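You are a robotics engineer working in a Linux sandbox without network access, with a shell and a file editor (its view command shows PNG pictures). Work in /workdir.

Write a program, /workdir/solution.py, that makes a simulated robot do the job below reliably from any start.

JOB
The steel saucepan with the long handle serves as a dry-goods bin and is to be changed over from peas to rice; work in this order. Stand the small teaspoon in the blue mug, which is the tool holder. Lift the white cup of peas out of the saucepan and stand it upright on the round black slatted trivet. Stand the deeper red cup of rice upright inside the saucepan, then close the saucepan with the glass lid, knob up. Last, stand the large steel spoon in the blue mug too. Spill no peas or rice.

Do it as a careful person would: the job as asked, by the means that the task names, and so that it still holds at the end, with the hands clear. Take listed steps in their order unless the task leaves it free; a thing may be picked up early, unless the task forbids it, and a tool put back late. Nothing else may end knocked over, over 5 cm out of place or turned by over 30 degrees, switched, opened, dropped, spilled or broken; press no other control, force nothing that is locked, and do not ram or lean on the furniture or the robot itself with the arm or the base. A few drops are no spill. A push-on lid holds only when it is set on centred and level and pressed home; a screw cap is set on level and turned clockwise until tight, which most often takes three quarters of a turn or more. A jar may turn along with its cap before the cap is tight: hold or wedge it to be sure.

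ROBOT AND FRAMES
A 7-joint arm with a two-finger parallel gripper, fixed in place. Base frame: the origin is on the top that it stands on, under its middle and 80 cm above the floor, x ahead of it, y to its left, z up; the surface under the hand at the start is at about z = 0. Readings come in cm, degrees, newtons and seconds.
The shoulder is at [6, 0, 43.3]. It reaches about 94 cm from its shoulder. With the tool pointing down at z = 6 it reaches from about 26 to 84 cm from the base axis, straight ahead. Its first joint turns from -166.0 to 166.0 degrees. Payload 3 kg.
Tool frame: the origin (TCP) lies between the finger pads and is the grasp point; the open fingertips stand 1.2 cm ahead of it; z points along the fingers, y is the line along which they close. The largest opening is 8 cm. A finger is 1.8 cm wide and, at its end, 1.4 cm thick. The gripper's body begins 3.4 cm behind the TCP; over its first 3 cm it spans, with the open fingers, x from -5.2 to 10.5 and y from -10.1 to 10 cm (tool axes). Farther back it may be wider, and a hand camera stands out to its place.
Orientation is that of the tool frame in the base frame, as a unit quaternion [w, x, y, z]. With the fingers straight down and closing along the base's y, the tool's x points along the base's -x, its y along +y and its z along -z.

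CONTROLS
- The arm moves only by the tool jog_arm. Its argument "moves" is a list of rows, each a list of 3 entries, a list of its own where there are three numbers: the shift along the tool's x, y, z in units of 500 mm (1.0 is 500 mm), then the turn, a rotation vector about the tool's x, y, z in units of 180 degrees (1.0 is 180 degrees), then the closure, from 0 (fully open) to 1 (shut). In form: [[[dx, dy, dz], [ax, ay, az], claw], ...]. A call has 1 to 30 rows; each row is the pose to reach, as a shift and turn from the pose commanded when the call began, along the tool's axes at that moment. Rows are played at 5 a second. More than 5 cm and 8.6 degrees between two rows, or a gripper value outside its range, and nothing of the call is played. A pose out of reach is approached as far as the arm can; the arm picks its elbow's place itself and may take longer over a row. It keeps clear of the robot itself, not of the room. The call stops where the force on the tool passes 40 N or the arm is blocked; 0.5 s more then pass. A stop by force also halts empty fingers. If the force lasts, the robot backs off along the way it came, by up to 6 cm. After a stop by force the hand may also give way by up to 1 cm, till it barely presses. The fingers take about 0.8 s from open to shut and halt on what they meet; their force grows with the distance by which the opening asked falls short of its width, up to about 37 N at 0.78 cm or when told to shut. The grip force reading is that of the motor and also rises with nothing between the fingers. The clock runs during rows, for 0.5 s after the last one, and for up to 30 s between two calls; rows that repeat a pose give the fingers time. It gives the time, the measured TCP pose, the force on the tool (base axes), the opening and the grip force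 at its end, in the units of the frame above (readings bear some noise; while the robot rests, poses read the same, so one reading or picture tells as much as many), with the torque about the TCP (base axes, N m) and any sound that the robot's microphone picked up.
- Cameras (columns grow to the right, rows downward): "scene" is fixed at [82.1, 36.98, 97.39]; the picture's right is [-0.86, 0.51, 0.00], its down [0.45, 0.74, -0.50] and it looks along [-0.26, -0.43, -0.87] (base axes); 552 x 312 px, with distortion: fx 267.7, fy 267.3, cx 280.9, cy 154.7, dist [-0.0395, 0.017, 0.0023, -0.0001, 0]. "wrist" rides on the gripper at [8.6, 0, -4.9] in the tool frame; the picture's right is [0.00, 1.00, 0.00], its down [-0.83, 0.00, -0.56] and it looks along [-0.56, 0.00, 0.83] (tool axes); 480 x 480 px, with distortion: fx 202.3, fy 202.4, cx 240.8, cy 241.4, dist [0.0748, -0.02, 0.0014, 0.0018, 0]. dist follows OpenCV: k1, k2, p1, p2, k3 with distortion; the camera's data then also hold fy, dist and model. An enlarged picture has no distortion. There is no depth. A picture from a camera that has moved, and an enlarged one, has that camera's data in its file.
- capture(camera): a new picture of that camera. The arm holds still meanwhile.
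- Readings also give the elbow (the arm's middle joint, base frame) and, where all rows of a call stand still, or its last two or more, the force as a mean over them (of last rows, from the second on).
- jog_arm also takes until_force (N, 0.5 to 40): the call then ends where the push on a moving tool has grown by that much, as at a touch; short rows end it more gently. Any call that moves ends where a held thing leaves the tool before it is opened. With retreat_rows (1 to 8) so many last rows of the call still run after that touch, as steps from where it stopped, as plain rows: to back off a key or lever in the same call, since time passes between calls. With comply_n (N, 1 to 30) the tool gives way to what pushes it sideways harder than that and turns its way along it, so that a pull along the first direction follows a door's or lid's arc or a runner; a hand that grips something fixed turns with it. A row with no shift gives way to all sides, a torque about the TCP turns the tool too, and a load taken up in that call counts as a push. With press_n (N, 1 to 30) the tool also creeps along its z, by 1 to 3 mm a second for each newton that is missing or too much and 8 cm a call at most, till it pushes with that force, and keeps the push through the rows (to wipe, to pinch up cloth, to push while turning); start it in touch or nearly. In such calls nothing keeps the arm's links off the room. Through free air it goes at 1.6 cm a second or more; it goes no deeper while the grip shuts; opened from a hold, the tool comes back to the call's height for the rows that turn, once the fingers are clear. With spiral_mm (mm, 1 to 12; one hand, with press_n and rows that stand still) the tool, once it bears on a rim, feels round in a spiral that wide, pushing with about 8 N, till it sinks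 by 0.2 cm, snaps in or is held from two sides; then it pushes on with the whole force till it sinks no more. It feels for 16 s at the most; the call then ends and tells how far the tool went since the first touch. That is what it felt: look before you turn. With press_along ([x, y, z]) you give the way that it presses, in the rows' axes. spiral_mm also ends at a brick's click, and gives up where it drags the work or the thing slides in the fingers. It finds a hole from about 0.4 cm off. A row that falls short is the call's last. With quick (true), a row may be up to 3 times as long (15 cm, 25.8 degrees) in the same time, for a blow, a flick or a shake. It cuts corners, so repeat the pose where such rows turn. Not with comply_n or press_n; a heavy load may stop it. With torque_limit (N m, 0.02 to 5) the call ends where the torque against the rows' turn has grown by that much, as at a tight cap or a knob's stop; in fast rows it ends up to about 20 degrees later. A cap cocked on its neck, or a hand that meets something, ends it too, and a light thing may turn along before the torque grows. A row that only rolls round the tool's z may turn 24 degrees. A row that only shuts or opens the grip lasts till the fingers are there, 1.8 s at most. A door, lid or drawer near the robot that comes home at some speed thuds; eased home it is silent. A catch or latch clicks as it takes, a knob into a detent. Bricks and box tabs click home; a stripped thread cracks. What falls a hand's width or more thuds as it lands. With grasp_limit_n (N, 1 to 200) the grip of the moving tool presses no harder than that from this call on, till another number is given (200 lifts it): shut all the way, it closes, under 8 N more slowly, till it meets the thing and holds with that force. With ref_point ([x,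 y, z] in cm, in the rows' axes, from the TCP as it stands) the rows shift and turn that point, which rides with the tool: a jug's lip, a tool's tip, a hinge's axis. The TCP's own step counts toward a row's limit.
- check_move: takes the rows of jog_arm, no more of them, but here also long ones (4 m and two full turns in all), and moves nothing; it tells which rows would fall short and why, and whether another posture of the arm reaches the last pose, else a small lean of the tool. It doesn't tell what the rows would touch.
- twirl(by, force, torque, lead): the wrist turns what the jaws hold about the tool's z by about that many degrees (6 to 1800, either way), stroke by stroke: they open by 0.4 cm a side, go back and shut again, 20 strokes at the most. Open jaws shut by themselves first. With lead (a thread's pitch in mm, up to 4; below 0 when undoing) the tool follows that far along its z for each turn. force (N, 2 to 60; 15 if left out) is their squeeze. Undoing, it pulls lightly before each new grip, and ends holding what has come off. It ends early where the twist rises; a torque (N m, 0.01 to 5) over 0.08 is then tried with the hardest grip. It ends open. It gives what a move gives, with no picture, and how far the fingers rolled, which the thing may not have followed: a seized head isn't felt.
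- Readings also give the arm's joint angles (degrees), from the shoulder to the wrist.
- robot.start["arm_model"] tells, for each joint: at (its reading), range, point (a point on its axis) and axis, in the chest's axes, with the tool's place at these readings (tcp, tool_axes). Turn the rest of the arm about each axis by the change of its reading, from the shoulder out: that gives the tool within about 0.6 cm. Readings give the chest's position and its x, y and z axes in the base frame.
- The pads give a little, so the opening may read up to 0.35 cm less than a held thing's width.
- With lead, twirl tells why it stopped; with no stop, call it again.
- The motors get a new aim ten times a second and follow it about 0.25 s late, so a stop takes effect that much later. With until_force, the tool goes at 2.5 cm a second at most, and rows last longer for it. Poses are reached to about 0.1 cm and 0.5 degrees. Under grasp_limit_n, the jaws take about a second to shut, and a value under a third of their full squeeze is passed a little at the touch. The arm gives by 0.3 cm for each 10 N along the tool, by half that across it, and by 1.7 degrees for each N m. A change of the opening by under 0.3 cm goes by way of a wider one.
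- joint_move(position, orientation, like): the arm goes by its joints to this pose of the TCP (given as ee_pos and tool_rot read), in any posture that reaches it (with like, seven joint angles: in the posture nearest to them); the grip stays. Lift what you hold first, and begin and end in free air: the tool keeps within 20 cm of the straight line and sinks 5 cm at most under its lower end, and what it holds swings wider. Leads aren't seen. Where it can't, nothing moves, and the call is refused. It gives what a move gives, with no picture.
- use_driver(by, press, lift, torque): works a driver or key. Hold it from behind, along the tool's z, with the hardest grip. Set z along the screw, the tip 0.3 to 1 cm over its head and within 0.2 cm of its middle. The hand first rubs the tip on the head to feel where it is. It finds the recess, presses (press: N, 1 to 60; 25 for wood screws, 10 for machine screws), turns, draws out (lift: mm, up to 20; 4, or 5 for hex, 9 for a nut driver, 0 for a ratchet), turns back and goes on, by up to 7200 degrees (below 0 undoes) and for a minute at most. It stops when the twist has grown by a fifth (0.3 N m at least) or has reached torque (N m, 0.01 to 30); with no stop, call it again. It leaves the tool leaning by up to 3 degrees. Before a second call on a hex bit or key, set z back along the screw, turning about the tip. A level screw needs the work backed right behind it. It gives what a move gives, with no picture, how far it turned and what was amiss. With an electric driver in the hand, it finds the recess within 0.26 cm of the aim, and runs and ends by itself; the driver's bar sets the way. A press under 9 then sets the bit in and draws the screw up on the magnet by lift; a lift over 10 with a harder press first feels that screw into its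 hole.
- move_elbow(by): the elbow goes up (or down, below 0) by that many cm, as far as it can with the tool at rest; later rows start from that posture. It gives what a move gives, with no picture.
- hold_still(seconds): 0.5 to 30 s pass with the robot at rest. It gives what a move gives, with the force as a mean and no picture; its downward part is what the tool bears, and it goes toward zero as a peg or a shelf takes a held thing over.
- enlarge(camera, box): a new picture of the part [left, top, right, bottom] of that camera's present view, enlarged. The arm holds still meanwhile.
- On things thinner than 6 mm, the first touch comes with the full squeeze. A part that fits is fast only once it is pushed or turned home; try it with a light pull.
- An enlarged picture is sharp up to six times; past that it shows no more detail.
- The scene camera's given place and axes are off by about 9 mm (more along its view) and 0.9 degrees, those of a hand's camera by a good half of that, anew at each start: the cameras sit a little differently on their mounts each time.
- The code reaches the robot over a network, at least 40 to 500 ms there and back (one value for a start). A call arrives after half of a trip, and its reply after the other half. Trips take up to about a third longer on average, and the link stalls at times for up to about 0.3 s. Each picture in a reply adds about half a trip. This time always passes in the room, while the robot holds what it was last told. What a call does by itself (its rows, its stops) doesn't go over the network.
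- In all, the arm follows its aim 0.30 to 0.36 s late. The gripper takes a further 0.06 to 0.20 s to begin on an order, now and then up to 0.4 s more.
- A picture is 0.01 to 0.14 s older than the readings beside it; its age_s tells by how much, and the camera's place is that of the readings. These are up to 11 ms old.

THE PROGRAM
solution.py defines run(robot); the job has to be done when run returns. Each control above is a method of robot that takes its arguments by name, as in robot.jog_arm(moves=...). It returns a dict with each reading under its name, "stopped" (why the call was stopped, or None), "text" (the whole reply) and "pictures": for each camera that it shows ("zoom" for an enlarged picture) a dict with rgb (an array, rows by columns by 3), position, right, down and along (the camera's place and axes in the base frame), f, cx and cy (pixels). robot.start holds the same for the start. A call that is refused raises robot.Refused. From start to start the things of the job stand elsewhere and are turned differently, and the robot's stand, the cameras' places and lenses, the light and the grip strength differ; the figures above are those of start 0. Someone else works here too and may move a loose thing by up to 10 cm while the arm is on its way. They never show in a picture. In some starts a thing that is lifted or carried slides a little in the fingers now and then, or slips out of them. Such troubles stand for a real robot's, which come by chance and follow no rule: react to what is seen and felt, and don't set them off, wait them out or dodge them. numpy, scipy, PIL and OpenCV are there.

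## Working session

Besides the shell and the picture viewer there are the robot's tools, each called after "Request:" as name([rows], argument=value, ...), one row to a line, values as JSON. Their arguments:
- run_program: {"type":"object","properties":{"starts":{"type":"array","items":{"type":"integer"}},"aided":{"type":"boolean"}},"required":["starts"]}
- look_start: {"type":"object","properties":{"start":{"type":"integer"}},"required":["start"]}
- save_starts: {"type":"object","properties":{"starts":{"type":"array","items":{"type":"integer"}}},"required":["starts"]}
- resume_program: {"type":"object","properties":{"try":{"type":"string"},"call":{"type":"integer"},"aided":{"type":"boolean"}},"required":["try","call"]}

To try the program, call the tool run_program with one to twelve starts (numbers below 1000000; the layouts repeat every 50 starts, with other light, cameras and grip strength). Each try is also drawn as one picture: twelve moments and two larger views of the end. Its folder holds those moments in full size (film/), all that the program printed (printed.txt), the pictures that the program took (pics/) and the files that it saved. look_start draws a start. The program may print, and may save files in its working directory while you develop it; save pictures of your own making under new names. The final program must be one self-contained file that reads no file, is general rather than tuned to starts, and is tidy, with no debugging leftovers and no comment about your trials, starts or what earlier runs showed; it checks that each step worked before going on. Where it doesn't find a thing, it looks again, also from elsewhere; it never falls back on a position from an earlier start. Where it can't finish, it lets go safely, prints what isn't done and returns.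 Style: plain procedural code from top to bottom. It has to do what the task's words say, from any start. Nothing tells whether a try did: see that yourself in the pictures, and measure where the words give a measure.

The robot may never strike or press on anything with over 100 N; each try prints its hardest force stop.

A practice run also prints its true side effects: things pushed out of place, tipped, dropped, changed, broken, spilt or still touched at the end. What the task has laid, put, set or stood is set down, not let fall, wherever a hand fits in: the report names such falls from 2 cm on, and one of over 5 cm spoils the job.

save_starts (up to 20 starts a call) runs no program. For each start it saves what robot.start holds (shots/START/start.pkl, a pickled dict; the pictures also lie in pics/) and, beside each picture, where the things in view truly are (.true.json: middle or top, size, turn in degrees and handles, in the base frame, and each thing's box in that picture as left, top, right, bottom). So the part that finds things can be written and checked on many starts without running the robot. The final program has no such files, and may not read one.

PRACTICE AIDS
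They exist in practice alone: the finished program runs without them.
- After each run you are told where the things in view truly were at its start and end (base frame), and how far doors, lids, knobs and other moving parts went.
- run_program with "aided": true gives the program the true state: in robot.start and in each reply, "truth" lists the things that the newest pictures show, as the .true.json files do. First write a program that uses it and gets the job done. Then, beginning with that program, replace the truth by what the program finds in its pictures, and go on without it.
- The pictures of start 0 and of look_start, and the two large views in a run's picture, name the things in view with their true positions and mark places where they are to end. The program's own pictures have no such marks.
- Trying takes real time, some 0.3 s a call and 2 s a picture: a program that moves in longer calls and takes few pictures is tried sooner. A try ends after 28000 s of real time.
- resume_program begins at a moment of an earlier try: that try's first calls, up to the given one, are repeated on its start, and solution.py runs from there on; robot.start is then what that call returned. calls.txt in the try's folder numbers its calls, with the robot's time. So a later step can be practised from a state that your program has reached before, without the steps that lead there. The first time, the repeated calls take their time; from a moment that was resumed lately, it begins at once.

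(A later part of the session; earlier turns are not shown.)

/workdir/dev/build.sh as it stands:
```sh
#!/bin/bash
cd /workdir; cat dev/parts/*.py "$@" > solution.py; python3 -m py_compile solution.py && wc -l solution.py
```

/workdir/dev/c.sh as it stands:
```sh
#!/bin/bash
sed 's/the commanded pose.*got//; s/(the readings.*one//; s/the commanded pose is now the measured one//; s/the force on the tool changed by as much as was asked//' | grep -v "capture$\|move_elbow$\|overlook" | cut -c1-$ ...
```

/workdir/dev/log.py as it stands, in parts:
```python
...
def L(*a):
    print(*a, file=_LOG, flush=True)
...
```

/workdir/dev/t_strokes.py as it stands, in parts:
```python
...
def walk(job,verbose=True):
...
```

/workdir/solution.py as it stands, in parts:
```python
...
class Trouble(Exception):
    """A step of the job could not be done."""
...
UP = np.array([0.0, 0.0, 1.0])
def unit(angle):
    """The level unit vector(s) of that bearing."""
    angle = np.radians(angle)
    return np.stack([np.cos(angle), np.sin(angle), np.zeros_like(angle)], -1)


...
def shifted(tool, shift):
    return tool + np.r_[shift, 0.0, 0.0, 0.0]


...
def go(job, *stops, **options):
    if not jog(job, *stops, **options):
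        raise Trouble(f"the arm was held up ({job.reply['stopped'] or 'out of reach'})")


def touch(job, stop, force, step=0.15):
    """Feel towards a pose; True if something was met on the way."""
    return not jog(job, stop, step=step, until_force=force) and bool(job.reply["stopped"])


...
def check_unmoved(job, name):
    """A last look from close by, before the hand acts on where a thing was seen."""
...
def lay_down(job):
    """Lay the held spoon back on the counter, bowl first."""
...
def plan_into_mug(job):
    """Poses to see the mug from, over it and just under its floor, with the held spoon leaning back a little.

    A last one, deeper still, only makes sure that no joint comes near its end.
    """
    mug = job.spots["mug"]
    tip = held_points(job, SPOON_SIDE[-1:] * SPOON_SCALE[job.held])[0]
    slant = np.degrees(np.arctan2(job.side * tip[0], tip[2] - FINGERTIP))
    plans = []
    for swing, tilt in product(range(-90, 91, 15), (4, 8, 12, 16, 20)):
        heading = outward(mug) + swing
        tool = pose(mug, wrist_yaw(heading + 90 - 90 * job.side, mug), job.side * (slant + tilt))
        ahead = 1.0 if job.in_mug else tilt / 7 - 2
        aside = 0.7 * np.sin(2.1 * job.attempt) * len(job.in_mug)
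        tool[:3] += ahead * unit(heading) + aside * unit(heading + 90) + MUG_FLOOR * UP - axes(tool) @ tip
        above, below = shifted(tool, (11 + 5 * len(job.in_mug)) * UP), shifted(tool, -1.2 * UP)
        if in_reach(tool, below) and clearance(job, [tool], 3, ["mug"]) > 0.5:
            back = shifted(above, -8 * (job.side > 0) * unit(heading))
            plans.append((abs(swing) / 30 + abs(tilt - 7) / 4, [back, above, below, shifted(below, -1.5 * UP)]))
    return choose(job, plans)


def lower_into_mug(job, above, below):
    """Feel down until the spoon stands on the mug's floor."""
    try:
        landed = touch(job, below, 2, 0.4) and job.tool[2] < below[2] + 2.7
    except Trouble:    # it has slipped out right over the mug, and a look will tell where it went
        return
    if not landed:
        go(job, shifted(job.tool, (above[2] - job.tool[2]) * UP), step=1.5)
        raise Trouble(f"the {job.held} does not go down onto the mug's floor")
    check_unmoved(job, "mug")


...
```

View /tmp/a.png

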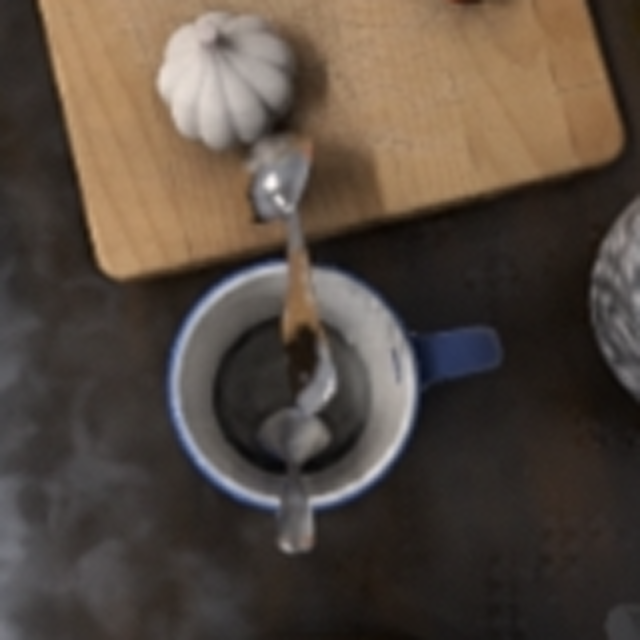

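View /tmp/b.png

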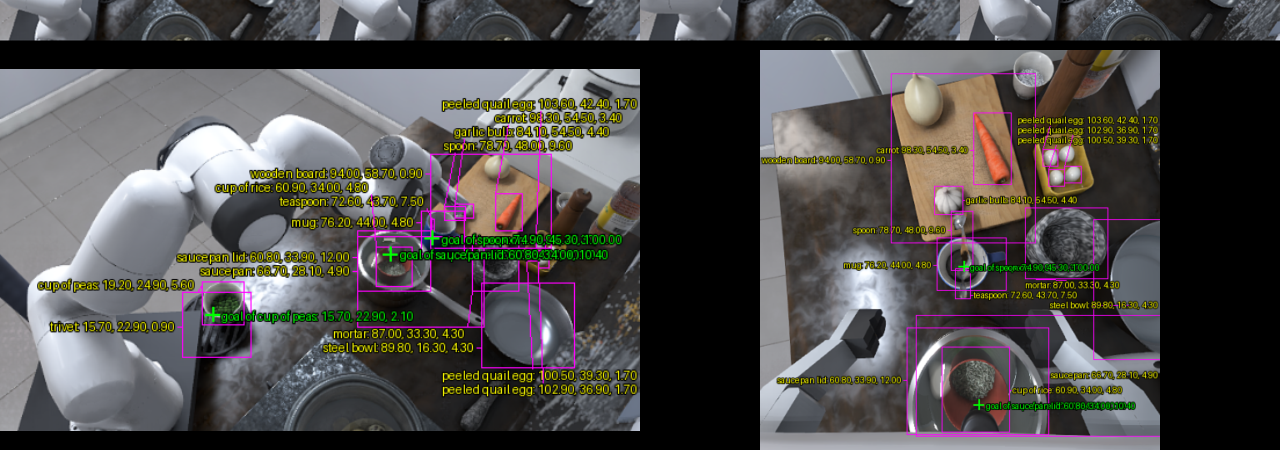

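```bash
cd /workdir; cat > dev/atmug.py <<'E'
"""true hinge of the held spoon when it starts down into the mug"""
import glob,re,sys,json,numpy as np
from scipy.spatial.transform import Rotation as R
out=[]
for d in sorted(glob.glob('runs/*_start*')):
    if int(d[5:8])<int(sys.argv[1]): continue
    try: L=open(d+'/log.txt').read().split('\n'); J={j[0]:j for j in map(json.loads,open(d+'/joints.txt'))}
    except: continue
    T={}; name=None
    for i,l in enumerate(L):
        for m in re.finditer(r'(\w*spoon)\((\[[^\]]*\]),([-\d.]+),(\d+)\)',l): T[m.group(1)]=(eval(m.group(2)),float(m.group(3)),int(m.group(4)))
        if re.match(r'\d+ stand_spoon ',l) and 'lower_into_mug' in L[i+1]:
            j=J[int(l.split()[0])]; q=j[3]; A=R.from_quat([*q[1:],q[0]]).as_matrix()
            name=min(T,key=lambda n:np.linalg.norm(np.subtract(T[n][0],j[2])))
            c=(np.subtract(T[name][0],j[2]))@A
            lean=np.degrees(np.arccos(-A[2,2]))
            k=i+1
            while 'touch<' in L[k]: k+=1
            out.append((name,T[name][2]-lean,c.round(1).tolist(),d[5:],L[k].split()[1][:7],'left' in L[k-1]))
for n in ('teaspoon','spoon'):
    s=sorted([o for o in out if o[0]==n],key=lambda o:o[1]); h=np.array([o[1] for o in s])
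    print(n,len(s),np.percentile(h,[5,25,50,75,95]).round(1), 'median c',np.median(np.abs([o[2] for o in s]),0))
    for o in s:
        if abs(o[1]-np.median(h))>3.5 or o[4]!='release' or o[5] or abs(o[2][1])>.6: print('   %.0f'%o[1],*o[2:])
E
python3 dev/atmug.py 66
```

```text
teaspoon 98 [56.9 58.  58.7 59.3 61. ] median c [1.9 0.  4.7]
   22 [-3.5, -0.1, 2.2] 072_start55 capture False
   56 [2.3, -0.0, 4.8] 077_start107 capture False
   56 [2.3, -0.0, 4.8] 075_start79 capture False
   57 [-2.1, 0.0, 4.7] 074_start68 capture False
   57 [-2.2, 0.1, 4.8] 074_start75 capture False
   57 [-2.1, -0.0, 4.7] 071_start50 capture False
   57 [-2.0, 0.2, 4.5] 073_start65 capture False
   57 [2.1, -0.0, 4.8] 072_start58 capture False
   57 [-2.1, 0.1, 5.0] 073_start57 capture False
   57 [-2.3, 0.1, 4.7] 070_start3 capture False
   57 [2.1, -0.1, 4.8] 078_start108 capture False
   57 [2.2, -0.0, 4.8] 078_start110 capture False
   57 [-2.0, 0.0, 4.7] 075_start89 capture False
   57 [2.1, -0.0, 4.7] 075_start60 capture False
   57 [-2.1, 0.1, 4.8] 074_start77 capture False
   57 [2.2, 0.0, 4.8] 069_start7 capture False
   57 [2.2, -0.0, 4.8] 076_start79 capture False
   58 [2.2, 0.0, 4.8] 074_start79 capture False
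   58 [-2.0, 0.0, 4.6] 074_start71 capture False
   58 [-2.0, 0.1, 4.8] 068_start36 capture False
   58 [-2.1, 0.1, 4.7] 077_start81 capture False
   58 [-1.8, 0.0, 4.7] 078_start109 capture False
   58 [-1.9, -0.0, 4.6] 074_start82 capture False
   58 [-2.0, -0.1, 4.7] 075_start69 capture False
   58 [-2.0, 0.0, 4.8] 071_start65 capture False
   58 [-2.1, -0.0, 4.8] 077_start103 capture False
   58 [-1.9, -0.1, 4.7] 074_start80 capture False
   58 [-2.1, -0.1, 4.7] 075_start74 capture False
   58 [-2.1, 0.1, 4.8] 076_start89 capture False
   58 [-1.9, 0.0, 4.6] 071_start56 capture False
   58 [-1.8, 0.1, 4.4] 073_start55 capture False
   58 [-1.8, -0.0, 4.7] 070_start26 capture False
   58 [2.1, -0.0, 4.7] 073_start61 capture False
   58 [-2.2, 0.0, 4.7] 069_start3 capture False
   58 [-2.1, 0.1, 4.9] 069_start12 capture False
   58 [-1.9, -0.1, 4.7] 074_start55 capture False
   58 [-2.0, 0.1, 4.9] 070_start30 capture False
   58 [-2.0, 0.0, 4.7] 075_start85 capture False
   58 [-2.0, 0.0, 4.7] 069_start31 capture False
   58 [-1.9, 0.0, 4.8] 071_start86 capture False
   58 [-2.0, -0.2, 4.6] 078_start112 capture False
   58 [-1.9, 0.0, 4.9] 076_start80 capture False
   58 [-1.9, -0.1, 4.8] 075_start80 capture False
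   58 [-1.8, -0.1, 4.4] 077_start69 capture False
   58 [-1.9, 0.0, 4.7] 074_start69 capture False
   58 [-1.8, 0.0, 4.4] 078_start116 capture False
   58 [2.0, -0.0, 4.8] 069_start22 capture False
   58 [2.0, -0.0, 4.7] 072_start57 capture False
   59 [-1.9, 0.0, 4.8] 071_start51 capture False
   59 [-2.0, 0.1, 4.7] 071_start88 capture False
   59 [-2.0, 0.1, 4.7] 072_start67 capture False
   59 [-1.8, -0.0, 4.6] 078_start87 capture False
   59 [-1.6, 0.0, 4.3] 071_start76 capture False
   59 [-2.0, 0.1, 4.8] 070_start24 capture False
   59 [2.0, -0.0, 4.8] 076_start88 capture False
   59 [-1.8, 0.0, 4.7] 072_start59 capture False
   59 [-2.0, -0.0, 4.7] 068_start25 capture False
   59 [-1.9, -0.1, 4.8] 069_start2 capture False
   59 [-2.1, 0.0, 4.7] 068_start33 capture False
   59 [1.7, -0.1, 4.4] 071_start72 capture False
   59 [-1.8, -0.1, 4.7] 078_start117 capture False
   59 [-1.8, 0.1, 4.6] 076_start74 capture False
   59 [-1.9, 0.0, 4.8] 077_start85 capture False
   59 [-1.8, -0.0, 4.4] 071_start63 capture False
   59 [-1.9, -0.0, 4.7] 070_start17 capture False
   59 [-2.0, -0.0, 4.7] 077_start78 capture False
   59 [-2.0, 0.0, 4.8] 072_start62 capture False
   59 [-1.9, -0.1, 4.7] 072_start61 capture False
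   59 [-1.9, -0.1, 4.7] 072_start66 capture False
   59 [-1.9, -0.1, 4.7] 071_start89 capture False
   59 [-1.8, -0.0, 4.7] 077_start104 capture False
   59 [-1.8, 0.1, 4.5] 078_start111 capture False
   59 [-2.0, 0.0, 4.8] 078_start121 capture False
   59 [-1.9, 0.0, 4.8] 074_start74 capture False
   59 [-1.9, 0.1, 4.7] 077_start101 capture False
   60 [1.8, -0.1, 4.7] 071_start60 capture False
   60 [-1.8, -0.1, 4.8] 068_start39 capture False
   60 [-1.9, 0.1, 4.7] 068_start9 capture False
   60 [-1.7, 0.1, 4.8] 069_start38 capture False
   60 [-1.6, 0.0, 4.4] 076_start60 capture False
   60 [-1.8, 0.0, 4.8] 072_start54 capture False
   60 [-2.0, -0.1, 4.7] 078_start113 capture False
   60 [-2.0, 0.0, 4.7] 077_start106 capture False
   60 [-1.9, -0.1, 4.8] 077_start100 capture False
   60 [-2.0, 0.1, 4.8] 072_start53 capture False
   60 [-1.3, 0.1, 4.1] 069_start15 capture False
   60 [-1.8, 0.0, 4.7] 077_start83 capture False
   60 [-2.0, 0.1, 4.8] 075_start88 capture False
   60 [-1.6, 0.1, 4.7] 074_start73 capture False
   60 [-1.8, -0.0, 4.7] 078_start115 capture False
   60 [-1.9, 0.1, 4.8] 072_start64 capture False
   61 [-1.8, 0.1, 4.9] 072_start52 capture False
   61 [-1.6, 0.0, 4.3] 071_start84 capture False
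   61 [-1.5, -0.0, 4.6] 077_start87 capture False
   61 [-1.7, -0.0, 4.6] 074_start70 capture False
   61 [-1.6, -0.0, 4.6] 078_start120 capture False
   63 [-1.5, 0.0, 4.6] 068_start21 capture False
   63 [-1.3, 0.0, 4.7] 070_start11 capture False
spoon 94 [56.7 57.5 58.2 59.5 64.7] median c [2.8 0.  5.9]
   51 [-3.4, -0.0, 5.2] 073_start57 capture False
   53 [-3.2, 0.0, 5.6] 071_start65 capture False
   56 [-3.0, -0.1, 5.8] 076_start89 capture False
   57 [-3.1, -0.1, 5.9] 078_start121 capture False
   57 [-2.8, -0.0, 5.6] 068_start33 capture False
   57 [-3.0, 0.2, 5.9] 076_start60 capture False
   57 [-3.0, 0.0, 5.9] 076_start88 capture False
   57 [-2.6, 0.1, 5.4] 078_start116 capture False
   57 [-2.9, 0.1, 5.8] 077_start100 capture False
   57 [-3.0, 0.0, 6.0] 078_start113 capture False
   57 [-3.0, -0.0, 5.8] 074_start55 capture False
   57 [-2.7, 0.1, 5.5] 073_start55 capture False
   57 [-3.0, 0.1, 5.9] 071_start65 lower_i False
   57 [-2.9, 0.1, 5.8] 071_start86 capture False
   57 [-2.8, 0.0, 5.9] 071_start76 capture False
   57 [-3.0, 0.0, 5.9] 078_start117 capture False
   57 [-3.0, -0.1, 6.0] 077_start103 capture False
   57 [-2.9, 0.0, 5.9] 075_start89 capture False
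   57 [-2.9, -0.1, 5.8] 078_start115 capture False
   57 [-2.8, 0.2, 5.5] 075_start85 capture False
   57 [-2.8, 0.0, 5.9] 074_start71 capture False
   57 [2.9, 0.0, 5.8] 068_start9 capture False
   57 [-3.1, 0.0, 5.9] 078_start110 capture False
   57 [-2.9, -0.0, 5.9] 072_start64 capture False
   58 [-3.0, 0.0, 5.8] 074_start80 capture False
   58 [-2.8, 0.0, 5.8] 069_start38 capture False
   58 [2.8, -0.0, 5.9] 078_start111 capture False
   58 [-2.8, 0.0, 5.8] 069_start12 capture False
   58 [-2.9, 0.0, 5.8] 071_start51 capture False
   58 [-2.8, 0.1, 5.9] 072_start66 capture False
   58 [-2.9, 0.0, 5.7] 075_start69 capture False
   58 [-2.9, -0.1, 5.9] 076_start80 capture False
   58 [-2.9, 0.2, 5.8] 071_start89 capture False
   58 [-2.9, 0.1, 5.7] 072_start55 capture False
   58 [2.9, -0.0, 5.8] 078_start109 capture False
   58 [-3.0, -0.0, 5.8] 077_start107 capture False
   58 [-2.8, 0.1, 5.9] 074_start79 capture False
   58 [2.9, 0.0, 5.8] 070_start11 capture False
   58 [-2.9, 0.1, 5.9] 072_start62 capture False
   58 [-2.9, 0.0, 5.8] 072_start58 capture False
   58 [-3.0, 0.1, 5.8] 074_start75 capture False
   58 [2.9, -0.0, 5.9] 072_start59 capture False
   58 [-2.9, 0.1, 5.8] 073_start61 capture False
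   58 [2.9, 0.0, 5.9] 071_start50 capture False
   58 [-2.8, 0.1, 5.8] 077_start78 capture False
   58 [-2.8, 0.1, 5.9] 075_start88 capture False
   58 [-2.8, -0.0, 5.7] 078_start108 capture False
   58 [-3.1, -0.0, 5.9] 071_start60 capture False
   58 [-2.9, -0.1, 6.0] 077_start85 capture False
   58 [-3.0, -0.1, 5.9] 078_start87 capture False
   58 [-2.8, -0.1, 5.8] 074_start70 capture False
   58 [-2.9, -0.0, 5.8] 077_start83 capture False
   58 [-2.9, 0.0, 5.9] 072_start57 capture False
   58 [-2.8, 0.0, 5.8] 077_start104 capture False
   59 [-2.8, -0.0, 5.7] 072_start53 capture False
   59 [-2.8, -0.0, 5.9] 077_start101 capture False
   59 [-2.8, 0.2, 5.8] 072_start54 capture False
   59 [-2.4, -0.0, 5.5] 071_start56 capture False
   59 [-2.8, -0.1, 6.0] 068_start36 capture False
   59 [-2.9, 0.0, 6.0] 068_start25 capture False
   59 [-2.8, -0.1, 5.8] 071_start88 capture False
   59 [-2.6, -0.1, 5.7] 074_start82 capture False
   59 [-2.7, 0.1, 5.9] 076_start79 capture False
   59 [-2.8, -0.0, 5.8] 078_start120 capture False
   59 [-2.9, -0.1, 5.9] 071_start72 capture False
   59 [-2.7, 0.0, 6.0] 069_start7 capture False
   59 [-2.9, -0.1, 5.9] 077_start81 capture False
   59 [-2.7, -0.0, 5.9] 070_start3 capture False
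   59 [-2.8, 0.0, 5.9] 077_start106 capture False
   59 [-2.7, -0.0, 5.8] 070_start24 capture False
   59 [-2.7, 0.0, 5.9] 069_start31 capture False
   60 [-2.6, 0.1, 5.8] 075_start80 capture False
   60 [-2.5, 0.0, 5.8] 070_start30 capture False
   60 [-2.5, 0.0, 5.7] 074_start73 capture False
   60 [-2.6, 0.1, 6.0] 068_start39 capture False
   60 [-2.6, 0.0, 5.8] 075_start79 capture False
   60 [-2.7, 0.0, 5.8] 070_start26 capture False
   61 [-2.8, 0.1, 6.1] 072_start67 capture False
   61 [-2.6, 0.0, 5.9] 070_start17 capture False
   61 [2.6, 0.0, 6.0] 071_start84 capture False
   61 [2.5, -0.0, 5.9] 071_start65 lower_i False
   62 [-2.3, 0.0, 5.8] 076_start74 capture False
   62 [-2.2, -0.1, 5.6] 069_start15 capture False
   62 [-2.4, 0.1, 6.0] 071_start63 capture False
   62 [-2.1, -0.0, 5.6] 075_start60 capture False
   62 [-2.5, 0.2, 5.8] 077_start69 capture False
   63 [-2.4, -0.0, 6.2] 074_start68 capture False
   63 [-2.3, -0.0, 5.9] 073_start65 capture False
   64 [-2.3, 0.0, 6.1] 072_start61 capture False
   66 [-2.0, 0.0, 6.0] 074_start77 capture False
   67 [-2.1, 0.1, 6.2] 068_start21 capture False
   67 [-2.0, 0.1, 6.2] 068_start21 lower_i False
   68 [-1.9, -0.1, 6.7] 078_start112 lower_i False
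   74 [-1.3, 0.0, 6.8] 078_start112 release True
```

```bash
cd /workdir; for d in runs/0[67]*; do n=$(grep -c "travel<lay_down" $d/log.txt 2>/dev/null); [ "${n:-0}" -gt 0 ] && echo $d $n; done; grep -h -A7 "touch<lay_down" runs/071_start65/log.txt runs/066_start15/log.txt | dev/c.sh 170 | head -40
```

```text
runs/062_start27 1
runs/063_start27 1
runs/066_start15 1
runs/066_start36 4
runs/071_start65 1
442 touch<lay_down {'until_force': 4} [62.47, 0.01, 12.45] F [0.1, 0.2, -0.3] w 1.02      spoon([59.7,1.6,7.3],151.0,51)
443 grip<lay_down {'grasp_limit_n': 1} [62.48, 0.0, 12.45] F [-0.6, -0.4, -0.3] w 1.09 f3.4    
444 lay_down<stand_spoon {'until_force': 10} [62.58, 0.13, 1.56] F [0.4, -0.4, -0.1] w 1.08 f3.0     spoon([58.6,2.4,1.0],150.0,4)
445 release<lay_down {'grasp_limit_n': 200} [62.57, 0.13, 1.55] F [-0.1, -1.0, -0.5] w 2.29     
446 withdraw<lay_down  [62.65, 0.05, 4.71] F [0.4, 0.6, 0.2] w 2.29     
447 withdraw<lay_down  [62.39, 0.22, 12.65] F [-0.2, -0.6, 0.3] w 7.99     
   * search ('large spoon', [58.53, 2.44, 0.0, 150.3], 0.71) 1.4s
--
88 touch<lay_down {'until_force': 4} [55.87, 2.86, 9.46] F [0.6, 0.7, 0.4] w 0.75 f27.0     teaspoon([53.3,2.8,5.2],-180.0,49)
89 grip<lay_down {'grasp_limit_n': 1} [55.86, 2.85, 9.44] F [0.6, 0.4, 0.1] w 0.75 f27.3    
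90 lay_down<stand_spoon {'until_force': 10} [55.95, 2.86, 1.58] F [-0.3, -0.4, 0.0] w 0.73 f26.2     teaspoon([52.4,2.9,0.8],180.0,3)
91 release<lay_down {'grasp_limit_n': 200} [55.95, 2.86, 1.58] F [-0.1, -0.4, -0.4] w 1.93     
92 withdraw<lay_down  [55.89, 2.79, 4.71] F [-0.1, -0.1, 0.3] w 1.93     
93 withdraw<lay_down  [55.81, 2.83, 12.67] F [0.0, 0.2, 0.1] w 8.01     
   * search ('teaspoon', [52.4, 2.8, 0.0, 180.0], 0.69) 1.3s
```

```bash
cd /workdir; cp -r dev/parts dev/parts_078; python3 - <<'E'
import sys; sys.path.insert(0,'dev'); from ed import *
sub(S,'''        above, below = shifted(tool, (11 + 5 * len(job.in_mug)) * UP), shifted(tool, -1.2 * UP)
''','''        above = shifted(tool, 16 * UP - 2.2 * unit(heading) if job.in_mug else 11 * UP)
        below = shifted(tool, -1.2 * UP)
''')
sub(S,'''    A last one, deeper still, only makes sure that no joint comes near its end.
''','''    A last one, deeper still, only makes sure that no joint comes near its end. The second spoon goes in aslant,
    through the middle of the mug's mouth and past the first one's bowl.
''')
fn(S,'lower_into_mug','''def lower_into_mug(job, name, above, below):
    """Feel down until the spoon stands on the mug's floor. If it does not, it may have turned in the fingers."""
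    try:
        landed = touch(job, below, 2, 0.4) and job.tool[2] < below[2] + 2.7
    except Trouble:    # it has slipped out right over the mug, and a look will tell where it went
        return
    if not landed:
        go(job, above, step=1.5)
        lay_down(job)
        raise Trouble(f"the {name} does not go down onto the mug's floor")
    check_unmoved(job, "mug")
''')
sub(S,'lower_into_mug(job, above, below)\n    release','lower_into_mug(job, name, above, below)\n    release')
E
dev/build.sh dev/log.py; grep -n -A16 "^def lower_into_mug" solution.py
```

```text
1495 solution.py
1180:def lower_into_mug(job, name, above, below):
1181-    """Feel down until the spoon stands on the mug's floor. If it does not, it may have turned in the fingers."""
1182-    try:
1183-        landed = touch(job, below, 2, 0.4) and job.tool[2] < below[2] + 2.7
1184-    except Trouble:    # it has slipped out right over the mug, and a look will tell where it went
1185-        return
1186-    if not landed:
1187-        go(job, above, step=1.5)
1188-        lay_down(job)
1189-        raise Trouble(f"the {name} does not go down onto the mug's floor")
1190-    check_unmoved(job, "mug")
1191-
1192-
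1193-def stand_spoon(job, name):
1194-    if job.held and (job.attempt % 3 == 2 or not plan_into_mug(job)):
1195-        lay_down(job)
1196-    if not job.held:
```

Request:
run_program(starts=[112,114,118,119,122,123,124,125], aided=true)

```text
start 112: the program ran to its end; ended at 1159 s after 620 calls; force stops 0; side effects: none; picture: runs/079_start112/film.png
truly, at the start (base frame, cm): teaspoon middle [53.7, 58.0, 0.7], turned -135.0 degrees; mug middle [76.2, 44.0, 4.8], turned -45.0 degrees; cup of peas middle [60.8, 34.0, 4.3], turned -135.0 degrees; trivet middle [15.7, 22.9, 0.9], turned -101.0 degrees; cup of rice middle [50.1, 19.8, 4.3], turned -26.0 degrees; saucepan middle [66.7, 28.1, 4.9], turned -45.0 degrees; saucepan lid middle [74.2, 80.5, 2.9], turned 43.0 degrees; spoon middle [57.5, 50.4, 0.9], turned 43.0 degrees; left burner knob middle [31.1, 4.3, 5.1], turned to 0.0 degrees (shut 0.0, open 160.0)
truly, at the end (base frame, cm): mug middle [76.2, 44.0, 4.8], turned -45.0 degrees; cup of peas middle [19.1, 24.9, 5.6], turned -150.0 degrees; trivet middle [15.7, 22.9, 0.9], turned -101.0 degrees; cup of rice middle [60.9, 34.0, 4.8], turned -26.0 degrees; saucepan middle [66.7, 28.1, 4.9], turned -45.0 degrees; saucepan lid middle [60.9, 33.9, 12.0], turned 110.0 degrees; spoon middle [73.1, 44.1, 8.6], turned 32.0 degrees; garlic bulb middle [84.1, 54.5, 4.4], turned -115.0 degrees; mortar middle [87.0, 33.3, 4.3], turned -135.0 degrees; carrot middle [98.3, 54.5, 3.4], turned -127.0 degrees; wooden board middle [94.0, 58.7, 0.9], turned -133.0 degrees; peeled quail egg middle [100.5, 39.3, 1.7], turned 45.0 degrees; steel bowl middle [89.8, 16.3, 4.3], turned -135.0 degrees; peeled quail egg middle [102.9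, 36.9, 1.7], turned 28.0 degrees; peeled quail egg middle [103.6, 42.4, 1.7], turned -117.0 degrees; yellow dish middle [103.2, 39.6, 1.5], turned -135.0 degrees
truly, parts that move: left burner knob turns from 0 (shut) to 160 (open) degrees: 0 at the start, 0 to 0 on the way, 0 at the end
Trouble: the large spoon has moved.

start 114: the program ran to its end; ended at 1479 s after 706 calls; force stops 0; side effects: none; picture: runs/079_start114/film.png
truly, at the start (base frame, cm): teaspoon middle [82.1, 0.0, 0.7], turned -79.0 degrees; mug middle [92.3, -25.1, 4.8], turned -92.0 degrees; cup of peas middle [77.0, -19.0, 4.3], turned 180.0 degrees; trivet middle [40.1, 2.4, 0.9], turned -8.0 degrees; cup of rice middle [59.5, -21.8, 4.3], turned 30.0 degrees; saucepan middle [77.0, -27.4, 4.9], turned -90.0 degrees; saucepan lid middle [114.0, 3.3, 2.9], turned 135.0 degrees; spoon middle [69.3, 4.2, 0.9], turned -125.0 degrees; left burner knob middle [35.0, -19.0, 5.1], turned to 0.0 degrees (shut 0.0, open 160.0)
truly, at the end (base frame, cm): teaspoon middle [89.8, -22.4, 7.4], turned -15.0 degrees; mug middle [92.3, -25.1, 4.8], turned -92.0 degrees; cup of peas middle [40.0, 2.4, 5.6], turned -180.0 degrees; trivet middle [40.1, 2.4, 0.9], turned -8.0 degrees; cup of rice middle [76.9, -19.1, 4.8], turned 30.0 degrees; saucepan middle [77.0, -27.4, 4.9], turned -90.0 degrees; saucepan lid middle [77.1, -18.9, 12.0], turned 139.0 degrees; spoon middle [90.0, -22.5, 9.7], turned -17.0 degrees; mortar middle [95.0, -38.0, 4.3], turned 180.0 degrees; garlic bulb middle [108.0, -21.0, 4.4], turned -160.0 degrees; carrot middle [118.0, -31.0, 3.4], turned -172.0 degrees; steel bowl middle [85.0, -52.0, 4.3], turned 180.0 degrees; peeled quail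 egg middle [108.8, -43.4, 1.7], turned 0.0 degrees; wooden board middle [118.0, -25.0, 0.9], turned -178.0 degrees; peeled quail egg middle [108.8, -46.8, 1.7], turned -17.0 degrees; peeled quail egg middle [113.2, -43.3, 1.7], turned -162.0 degrees
truly, parts that move: left burner knob turns from 0 (shut) to 160 (open) degrees: 0 at the start, 0 to 0 on the way, 0 at the end; right pot cupboard door turns from 0 (shut) to 108 (open) degrees: 0 at the start, 0 to 0 on the way, 0 at the end; top counter unit drawer slides from 0 (shut) to 475 (open) mm: 0 at the start, 0 to 0 on the way, 0 at the end; second counter unit drawer slides from 0 (shut) to 475 (open) mm: 0 at the start, 0 to 0 on the way, 0 at the end; left pot cupboard door turns from 0 (shut) to 108 (open) degrees: 0 at the start, 0 to 0 on the way, 0 at the end
Trouble: the large spoon has moved.

start 118: the program ran to its end; ended at 1143 s after 617 calls; force stops 0; side effects: none; picture: runs/079_start118/film.png
truly, at the start (base frame, cm): teaspoon middle [78.6, 8.7, 0.7], turned -167.0 degrees; mug middle [85.0, -22.8, 4.8], turned -90.0 degrees; cup of peas middle [67.0, -19.0, 4.3], turned 180.0 degrees; trivet middle [29.4, 4.8, 0.9], turned -137.0 degrees; cup of rice middle [51.0, -13.0, 4.3], turned 180.0 degrees; saucepan middle [67.0, -27.4, 4.9], turned -90.0 degrees; saucepan lid middle [104.8, 4.8, 2.9], turned 101.0 degrees; spoon middle [70.4, -2.6, 0.9], turned -21.0 degrees
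truly, at the end (base frame, cm): teaspoon middle [82.4, -20.3, 7.3], turned -19.0 degrees; mug middle [85.0, -22.8, 4.8], turned -90.0 degrees; cup of peas middle [29.4, 5.0, 5.6], turned 104.0 degrees; trivet middle [29.4, 4.8, 0.9], turned -137.0 degrees; cup of rice middle [67.0, -19.1, 4.8], turned 180.0 degrees; saucepan middle [67.0, -27.4, 4.9], turned -90.0 degrees; saucepan lid middle [66.8, -19.2, 12.0], turned 129.0 degrees; spoon middle [82.2, -21.0, 9.6], turned -15.0 degrees; mortar middle [85.0, -38.0, 4.3], turned 180.0 degrees; garlic bulb middle [98.0, -21.0, 4.4], turned -160.0 degrees; carrot middle [108.0, -31.0, 3.4], turned -172.0 degrees; wooden board middle [108.0, -25.0, 0.9], turned -178.0 degrees; peeled quail egg middle [98.8, -43.3, 1.7], turned 0.0 degrees; steel bowl middle [75.0, -52.0, 4.3], turned 180.0 degrees; peeled quail egg middle [98.8, -46.8, 1.7], turned -17.0 degrees; peeled quail egg middle [103.2, -43.3, 1.7], turned -162.0 degrees
truly, parts that move: left burner knob turns from 0 (shut) to 160 (open) degrees: 0 at the start, 0 to 0 on the way, 0 at the end; left pot cupboard door turns from 0 (shut) to 108 (open) degrees: 0 at the start, 0 to 0 on the way, 0 at the end; right pot cupboard door turns from 0 (shut) to 108 (open) degrees: 0 at the start, 0 to 0 on the way, 0 at the end; top counter unit drawer slides from 0 (shut) to 475 (open) mm: 0 at the start, 0 to 0 on the way, 0 at the end
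Trouble: the fingers have lost the teaspoon.
Trouble: the hand finds no way to the teaspoon.
Trouble: the fingers have lost the large spoon.
Trouble: the fingers have lost the large spoon.

start 119: the program ran to its end; ended at 1309 s after 647 calls; force stops 0; side effects: none; picture: runs/079_start119/film.png
truly, at the start (base frame, cm): teaspoon middle [79.7, -3.5, 0.7], turned -10.0 degrees; mug middle [85.2, -21.4, 4.8], turned 94.0 degrees; cup of peas middle [67.0, -19.0, 4.3], turned 180.0 degrees; trivet middle [31.4, 2.0, 0.9], turned -83.0 degrees; cup of rice middle [51.2, -19.7, 4.3], turned 7.0 degrees; saucepan middle [67.0, -27.4, 4.9], turned -90.0 degrees; saucepan lid middle [108.8, 4.0, 2.9], turned 136.0 degrees; spoon middle [65.2, 4.8, 0.9], turned 105.0 degrees; left burner knob middle [25.0, -18.9, 5.1], turned to 0.0 degrees (shut 0.0, open 160.0)
truly, at the end (base frame, cm): teaspoon middle [82.6, -22.5, 7.4], turned -18.0 degrees; mug middle [85.2, -21.4, 4.8], turned 94.0 degrees; cup of peas middle [31.4, 1.9, 5.6], turned 119.0 degrees; trivet middle [31.4, 2.0, 0.9], turned -83.0 degrees; cup of rice middle [67.0, -19.0, 4.8], turned 8.0 degrees; saucepan middle [67.0, -27.4, 4.9], turned -90.0 degrees; saucepan lid middle [67.0, -19.0, 12.0], turned 167.0 degrees; spoon middle [82.6, -23.1, 9.7], turned -16.0 degrees; mortar middle [85.0, -38.0, 4.3], turned 180.0 degrees; garlic bulb middle [98.0, -21.0, 4.4], turned -160.0 degrees; carrot middle [108.0, -31.0, 3.4], turned -172.0 degrees; peeled quail egg middle [98.8, -43.3, 1.7], turned 0.0 degrees; wooden board middle [108.0, -25.0, 0.9], turned -178.0 degrees; steel bowl middle [75.0, -52.0, 4.3], turned 180.0 degrees; peeled quail egg middle [98.8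, -46.8, 1.7], turned -17.0 degrees; peeled quail egg middle [103.2, -43.3, 1.7], turned -162.0 degrees
truly, parts that move: left burner knob turns from 0 (shut) to 160 (open) degrees: 0 at the start, 0 to 0 on the way, 0 at the end; left pot cupboard door turns from 0 (shut) to 108 (open) degrees: 0 at the start, 0 to 0 on the way, 0 at the end; right pot cupboard door turns from 0 (shut) to 108 (open) degrees: 0 at the start, 0 to 0 on the way, 0 at the end; top counter unit drawer slides from 0 (shut) to 475 (open) mm: 0 at the start, 0 to 0 on the way, 0 at the end
Trouble: the teaspoon has moved.
Trouble: the fingers have lost the lid.
Trouble: the fingers have lost the large spoon.
Trouble: the hand finds no way to the large spoon.

start 122: the program ran to its end; ended at 1030 s after 528 calls; force stops 0; side effects: none; picture: runs/079_start122/film.png
truly, at the start (base frame, cm): teaspoon middle [65.3, 9.7, 0.7], turned -142.0 degrees; mug middle [80.0, -22.8, 4.8], turned -90.0 degrees; cup of peas middle [62.0, -19.0, 4.3], turned 180.0 degrees; trivet middle [24.9, 5.4, 0.9], turned 11.0 degrees; cup of rice middle [46.0, -26.0, 4.3], turned 162.0 degrees; saucepan middle [62.0, -27.3, 4.9], turned -90.0 degrees; saucepan lid middle [107.6, 1.8, 2.9], turned 1.0 degrees; spoon middle [82.4, -4.4, 0.9], turned 163.0 degrees; quail egg middle [24.7, -42.7, 18.5], turned -31.0 degrees; quail egg middle [22.2, -40.8, 18.1], turned -32.0 degrees; aluminium pot middle [20.0, -41.5, 18.4], turned 180.0 degrees; quail egg middle [21.8, -45.9, 20.0], turned 25.0 degrees; quail egg middle [19.4, -41.9, 17.7], turned 29.0 degrees; quail egg middle [19.6, -44.6, 19.0], turned -111.0 degrees; quail egg middle [17.8, -46.3, 20.3], turned -171.0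 degrees; skimmer middle [11.3, -38.5, 24.2], turned 149.0 degrees
truly, at the end (base frame, cm): teaspoon middle [78.6, -18.5, 7.5], turned -62.0 degrees; mug middle [80.0, -22.8, 4.8], turned -90.0 degrees; cup of peas middle [25.8, 5.6, 5.6], turned 104.0 degrees; trivet middle [24.9, 5.4, 0.9], turned 11.0 degrees; cup of rice middle [61.9, -19.0, 4.8], turned 176.0 degrees; saucepan middle [62.0, -27.3, 4.9], turned -90.0 degrees; saucepan lid middle [62.0, -19.0, 12.0], turned 8.0 degrees; spoon middle [77.2, -20.3, 9.2], turned -18.0 degrees; garlic bulb middle [93.0, -21.0, 4.4], turned -160.0 degrees; mortar middle [80.0, -38.0, 4.3], turned 180.0 degrees; carrot middle [103.0, -31.0, 3.4], turned -172.0 degrees; wooden board middle [103.0, -25.0, 0.9], turned -178.0 degrees; peeled quail egg middle [93.8, -43.3, 1.7], turned 0.0 degrees; steel bowl middle [70.0, -52.0, 4.3], turned 180.0 degrees; peeled quail egg middle [93.8, -46.8, 1.7], turned -17.0 degrees; peeled quail egg middle [98.2, -43.3, 1.7], turned -162.0 degrees
truly, parts that move: right pot cupboard door turns from 0 (shut) to 108 (open) degrees: 0 at the start, 0 to 0 on the way, 0 at the end; left burner knob turns from 0 (shut) to 160 (open) degrees: 0 at the start, 0 to 0 on the way, 0 at the end; top counter unit drawer slides from 0 (shut) to 475 (open) mm: 0 at the start, 0 to 0 on the way, 0 at the end; left pot cupboard door turns from 0 (shut) to 108 (open) degrees: 0 at the start, 0 to 0 on the way, 0 at the end
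Trouble: the large spoon has moved.

start 123: the program ran to its end; ended at 424 s after 218 calls; force stops 1, the hardest at 40 N; side effects: none; picture: runs/079_start123/film.png
truly, at the start (base frame, cm): teaspoon middle [77.5, 3.3, 0.7], turned 91.0 degrees; mug middle [73.6, -20.0, 4.8], turned 80.0 degrees; cup of peas middle [57.0, -19.0, 4.3], turned 180.0 degrees; trivet middle [29.4, 5.7, 0.9], turned 17.0 degrees; cup of rice middle [41.0, -13.0, 4.3], turned 180.0 degrees; saucepan middle [57.0, -27.3, 4.9], turned -90.0 degrees; saucepan lid middle [93.5, 1.6, 2.9], turned -81.0 degrees; spoon middle [53.0, 4.1, 0.9], turned 48.0 degrees; left burner knob middle [15.0, -18.9, 5.1], turned to 0.0 degrees (shut 0.0, open 160.0); aluminium pot middle [15.0, -41.5, 18.4], turned 180.0 degrees
truly, at the end (base frame, cm): teaspoon middle [70.8, -20.9, 7.3], turned -18.0 degrees; mug middle [73.6, -20.0, 4.8], turned 80.0 degrees; cup of peas middle [29.4, 5.7, 5.6], turned 105.0 degrees; trivet middle [29.4, 5.7, 0.9], turned 17.0 degrees; cup of rice middle [57.1, -19.0, 4.8], turned -179.0 degrees; saucepan middle [57.0, -27.3, 4.9], turned -90.0 degrees; saucepan lid middle [56.9, -19.0, 12.0], turned -81.0 degrees; spoon middle [70.9, -20.9, 9.5], turned -18.0 degrees; mortar middle [75.0, -38.0, 4.3], turned 180.0 degrees; garlic bulb middle [88.0, -21.0, 4.4], turned -160.0 degrees; carrot middle [98.0, -31.0, 3.4], turned -172.0 degrees; wooden board middle [98.0, -25.0, 0.9], turned -178.0 degrees; peeled quail egg middle [88.8, -43.3, 1.7], turned 0.0 degrees; steel bowl middle [65.0, -52.0, 4.3], turned 180.0 degrees; peeled quail egg middle [88.8, -46.8, 1.7], turned -17.0 degrees; peeled quail egg middle [93.2, -43.3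, 1.7], turned -162.0 degrees
truly, parts that move: left burner knob turns from 0 (shut) to 160 (open) degrees: 0 at the start, 0 to 0 on the way, 0 at the end; left pot cupboard door turns from 0 (shut) to 108 (open) degrees: 0 at the start, 0 to 0 on the way, 0 at the end; right pot cupboard door turns from 0 (shut) to 108 (open) degrees: 0 at the start, 0 to 0 on the way, 0 at the end

start 124: the program ran to its end; ended at 339 s after 198 calls; force stops 0; side effects: none; picture: runs/079_start124/film.png
truly, at the start (base frame, cm): teaspoon middle [55.7, 7.4, 0.7], turned 176.0 degrees; mug middle [63.6, -22.0, 4.8], turned 97.0 degrees; cup of peas middle [47.0, -19.0, 4.3], turned 180.0 degrees; trivet middle [24.1, 5.0, 0.9], turned 83.0 degrees; cup of rice middle [30.1, -31.4, 4.3], turned -54.0 degrees; saucepan middle [47.0, -27.3, 4.9], turned -90.0 degrees; saucepan lid middle [89.2, 3.8, 2.9], turned -50.0 degrees; spoon middle [50.8, -2.5, 0.9], turned 24.0 degrees
truly, at the end (base frame, cm): teaspoon middle [65.4, -24.7, 6.9], turned 153.0 degrees; mug middle [63.6, -22.0, 4.8], turned 97.0 degrees; cup of peas middle [26.1, 5.1, 5.6], turned 105.0 degrees; trivet middle [24.1, 5.0, 0.9], turned 83.0 degrees; cup of rice middle [47.0, -19.1, 4.8], turned -38.0 degrees; saucepan middle [47.0, -27.3, 4.9], turned -90.0 degrees; saucepan lid middle [46.8, -19.2, 12.0], turned -65.0 degrees; spoon middle [65.7, -24.6, 8.7], turned 158.0 degrees; mortar middle [65.0, -38.0, 4.3], turned 180.0 degrees; garlic bulb middle [78.0, -21.0, 4.4], turned -160.0 degrees; carrot middle [88.0, -31.0, 3.4], turned -172.0 degrees; peeled quail egg middle [78.8, -43.3, 1.7], turned 0.0 degrees; steel bowl middle [55.0, -52.0, 4.3], turned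 180.0 degrees; wooden board middle [88.0, -25.0, 0.9], turned -178.0 degrees; peeled quail egg middle [78.8, -46.7, 1.7], turned -17.0 degrees; peeled quail egg middle [83.2, -43.3, 1.7], turned -162.0 degrees
truly, parts that move: right pot cupboard door turns from 0 (shut) to 108 (open) degrees: 0 at the start, 0 to 0 on the way, 0 at the end; left pot cupboard door turns from 0 (shut) to 108 (open) degrees: 0 at the start, 0 to 0 on the way, 0 at the end; left burner knob turns from 0 (shut) to 160 (open) degrees: 0 at the start, 0 to 0 on the way, 0 at the end

start 125: the program ran to its end; ended at 1175 s after 645 calls; force stops 0; side effects: none; picture: runs/079_start125/film.png
truly, at the start (base frame, cm): teaspoon middle [64.8, 53.9, 0.7], turned 61.0 degrees; mug middle [67.3, 36.1, 4.8], turned -134.0 degrees; cup of peas middle [53.7, 26.9, 4.3], turned -135.0 degrees; trivet middle [21.7, 29.2, 0.9], turned 33.0 degrees; cup of rice middle [38.2, 19.8, 4.3], turned -135.0 degrees; saucepan middle [59.6, 21.0, 4.9], turned -45.0 degrees; saucepan lid middle [76.4, 76.9, 2.9], turned 119.0 degrees; spoon middle [39.0, 42.4, 0.9], turned 140.0 degrees
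truly, at the end (base frame, cm): teaspoon middle [66.2, 35.9, 7.4], turned 30.0 degrees; mug middle [67.3, 36.1, 4.8], turned -134.0 degrees; cup of peas middle [21.7, 29.3, 5.6], turned -136.0 degrees; trivet middle [21.7, 29.2, 0.9], turned 33.0 degrees; cup of rice middle [53.8, 27.0, 4.8], turned -135.0 degrees; saucepan middle [59.6, 21.0, 4.9], turned -45.0 degrees; saucepan lid middle [53.7, 26.7, 12.0], turned 128.0 degrees; spoon middle [66.4, 36.1, 9.6], turned 31.0 degrees; mortar middle [79.9, 26.2, 4.3], turned -135.0 degrees; garlic bulb middle [77.1, 47.4, 4.4], turned -115.0 degrees; carrot middle [91.2, 47.4, 3.4], turned -127.0 degrees; wooden board middle [87.0, 51.6, 0.9], turned -133.0 degrees; peeled quail egg middle [93.4, 32.2, 1.7], turned 45.0 degrees; steel bowl middle [82.7, 9.2, 4.3], turned -135.0 degrees; peeled quail egg middle [95.8, 29.8, 1.7], turned 28.0 degrees; peeled quail egg middle [96.5, 35.3, 1.7], turned -117.0 degrees
truly, parts that move: left pot cupboard door turns from 0 (shut) to 108 (open) degrees: 0 at the start, 0 to 0 on the way, 0 at the end; left burner knob turns from 0 (shut) to 160 (open) degrees: 0 at the start, 0 to 0 on the way, 0 at the end
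Trouble: the fingers get no hold on the teaspoon.
Trouble: the hand finds no way to the teaspoon.
```

```bash
cd /workdir; grep -o "teaspoon([^)]*)" runs/079_start112/log.txt | tail -1; grep -n "force on the tool passed\|over 40\|40 N" runs/079_start123/log.txt | cut -c1-260; for d in runs/07[4-9]*; do grep -h "passed 40\|40 N\|blocked" $d/log.txt | cut -c1-130 | sed "s|^|${d:5} |"; done
```

```text
teaspoon([73.6,44.5,6.5],35.0,127)
229:188 pinch_lightly<take_spoon  [51.18, 2.28, 1.22] F [-0.1, 0.5, 0.0] w 2.08   stopped in row 1: the force on the tool passed its limit at 40 N (the readings are from after the stop); the commanded pose is now the measured one  
077_start103 124 drag<fetch_lid {'press_n': 10} [88.13, 1.84, 2.6] F [0.7, 0.9, 2.1] w 0.02 f0.5  stopped in row 4: the force on the tool passe
078_start116 33 pinch_lightly<take_spoon  [62.29, 5.64, 1.25] F [0.2, -0.4, 0.4] w 1.52   stopped in row 1: the force on the tool passed its li
079_start123 188 pinch_lightly<take_spoon  [51.18, 2.28, 1.22] F [-0.1, 0.5, 0.0] w 2.08   stopped in row 1: the force on the tool passed its l
```

```bash
cd /workdir; dev/build.sh; awk 'length>120{print FILENAME": "FNR}' solution.py; python3 -m pyflakes solution.py 2>&1 | head; grep -n "open(\|truth\|print(" solution.py; python3 - <<'E'
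import ast,re
src=open('/workdir/solution.py').read(); t=ast.parse(src)
names=[n.name for n in t.body if isinstance(n,ast.FunctionDef)]+[x.id for n in t.body if isinstance(n,ast.Assign) for x in ast.walk(n.targets[0]) if isinstance(x,ast.Name)]
print('unused:',[n for n in names if len(re.findall(r'\b'+n+r'\b',src))<2])
E
cp solution.py dev/final_080.py
```

```text
1448 solution.py
python3.13: No module named pyflakes
1422:            print(f"Trouble: {trouble}.")
1448:        print(f"Not done: {', '.join(step[0] for step in steps)}.")
unused: []
```

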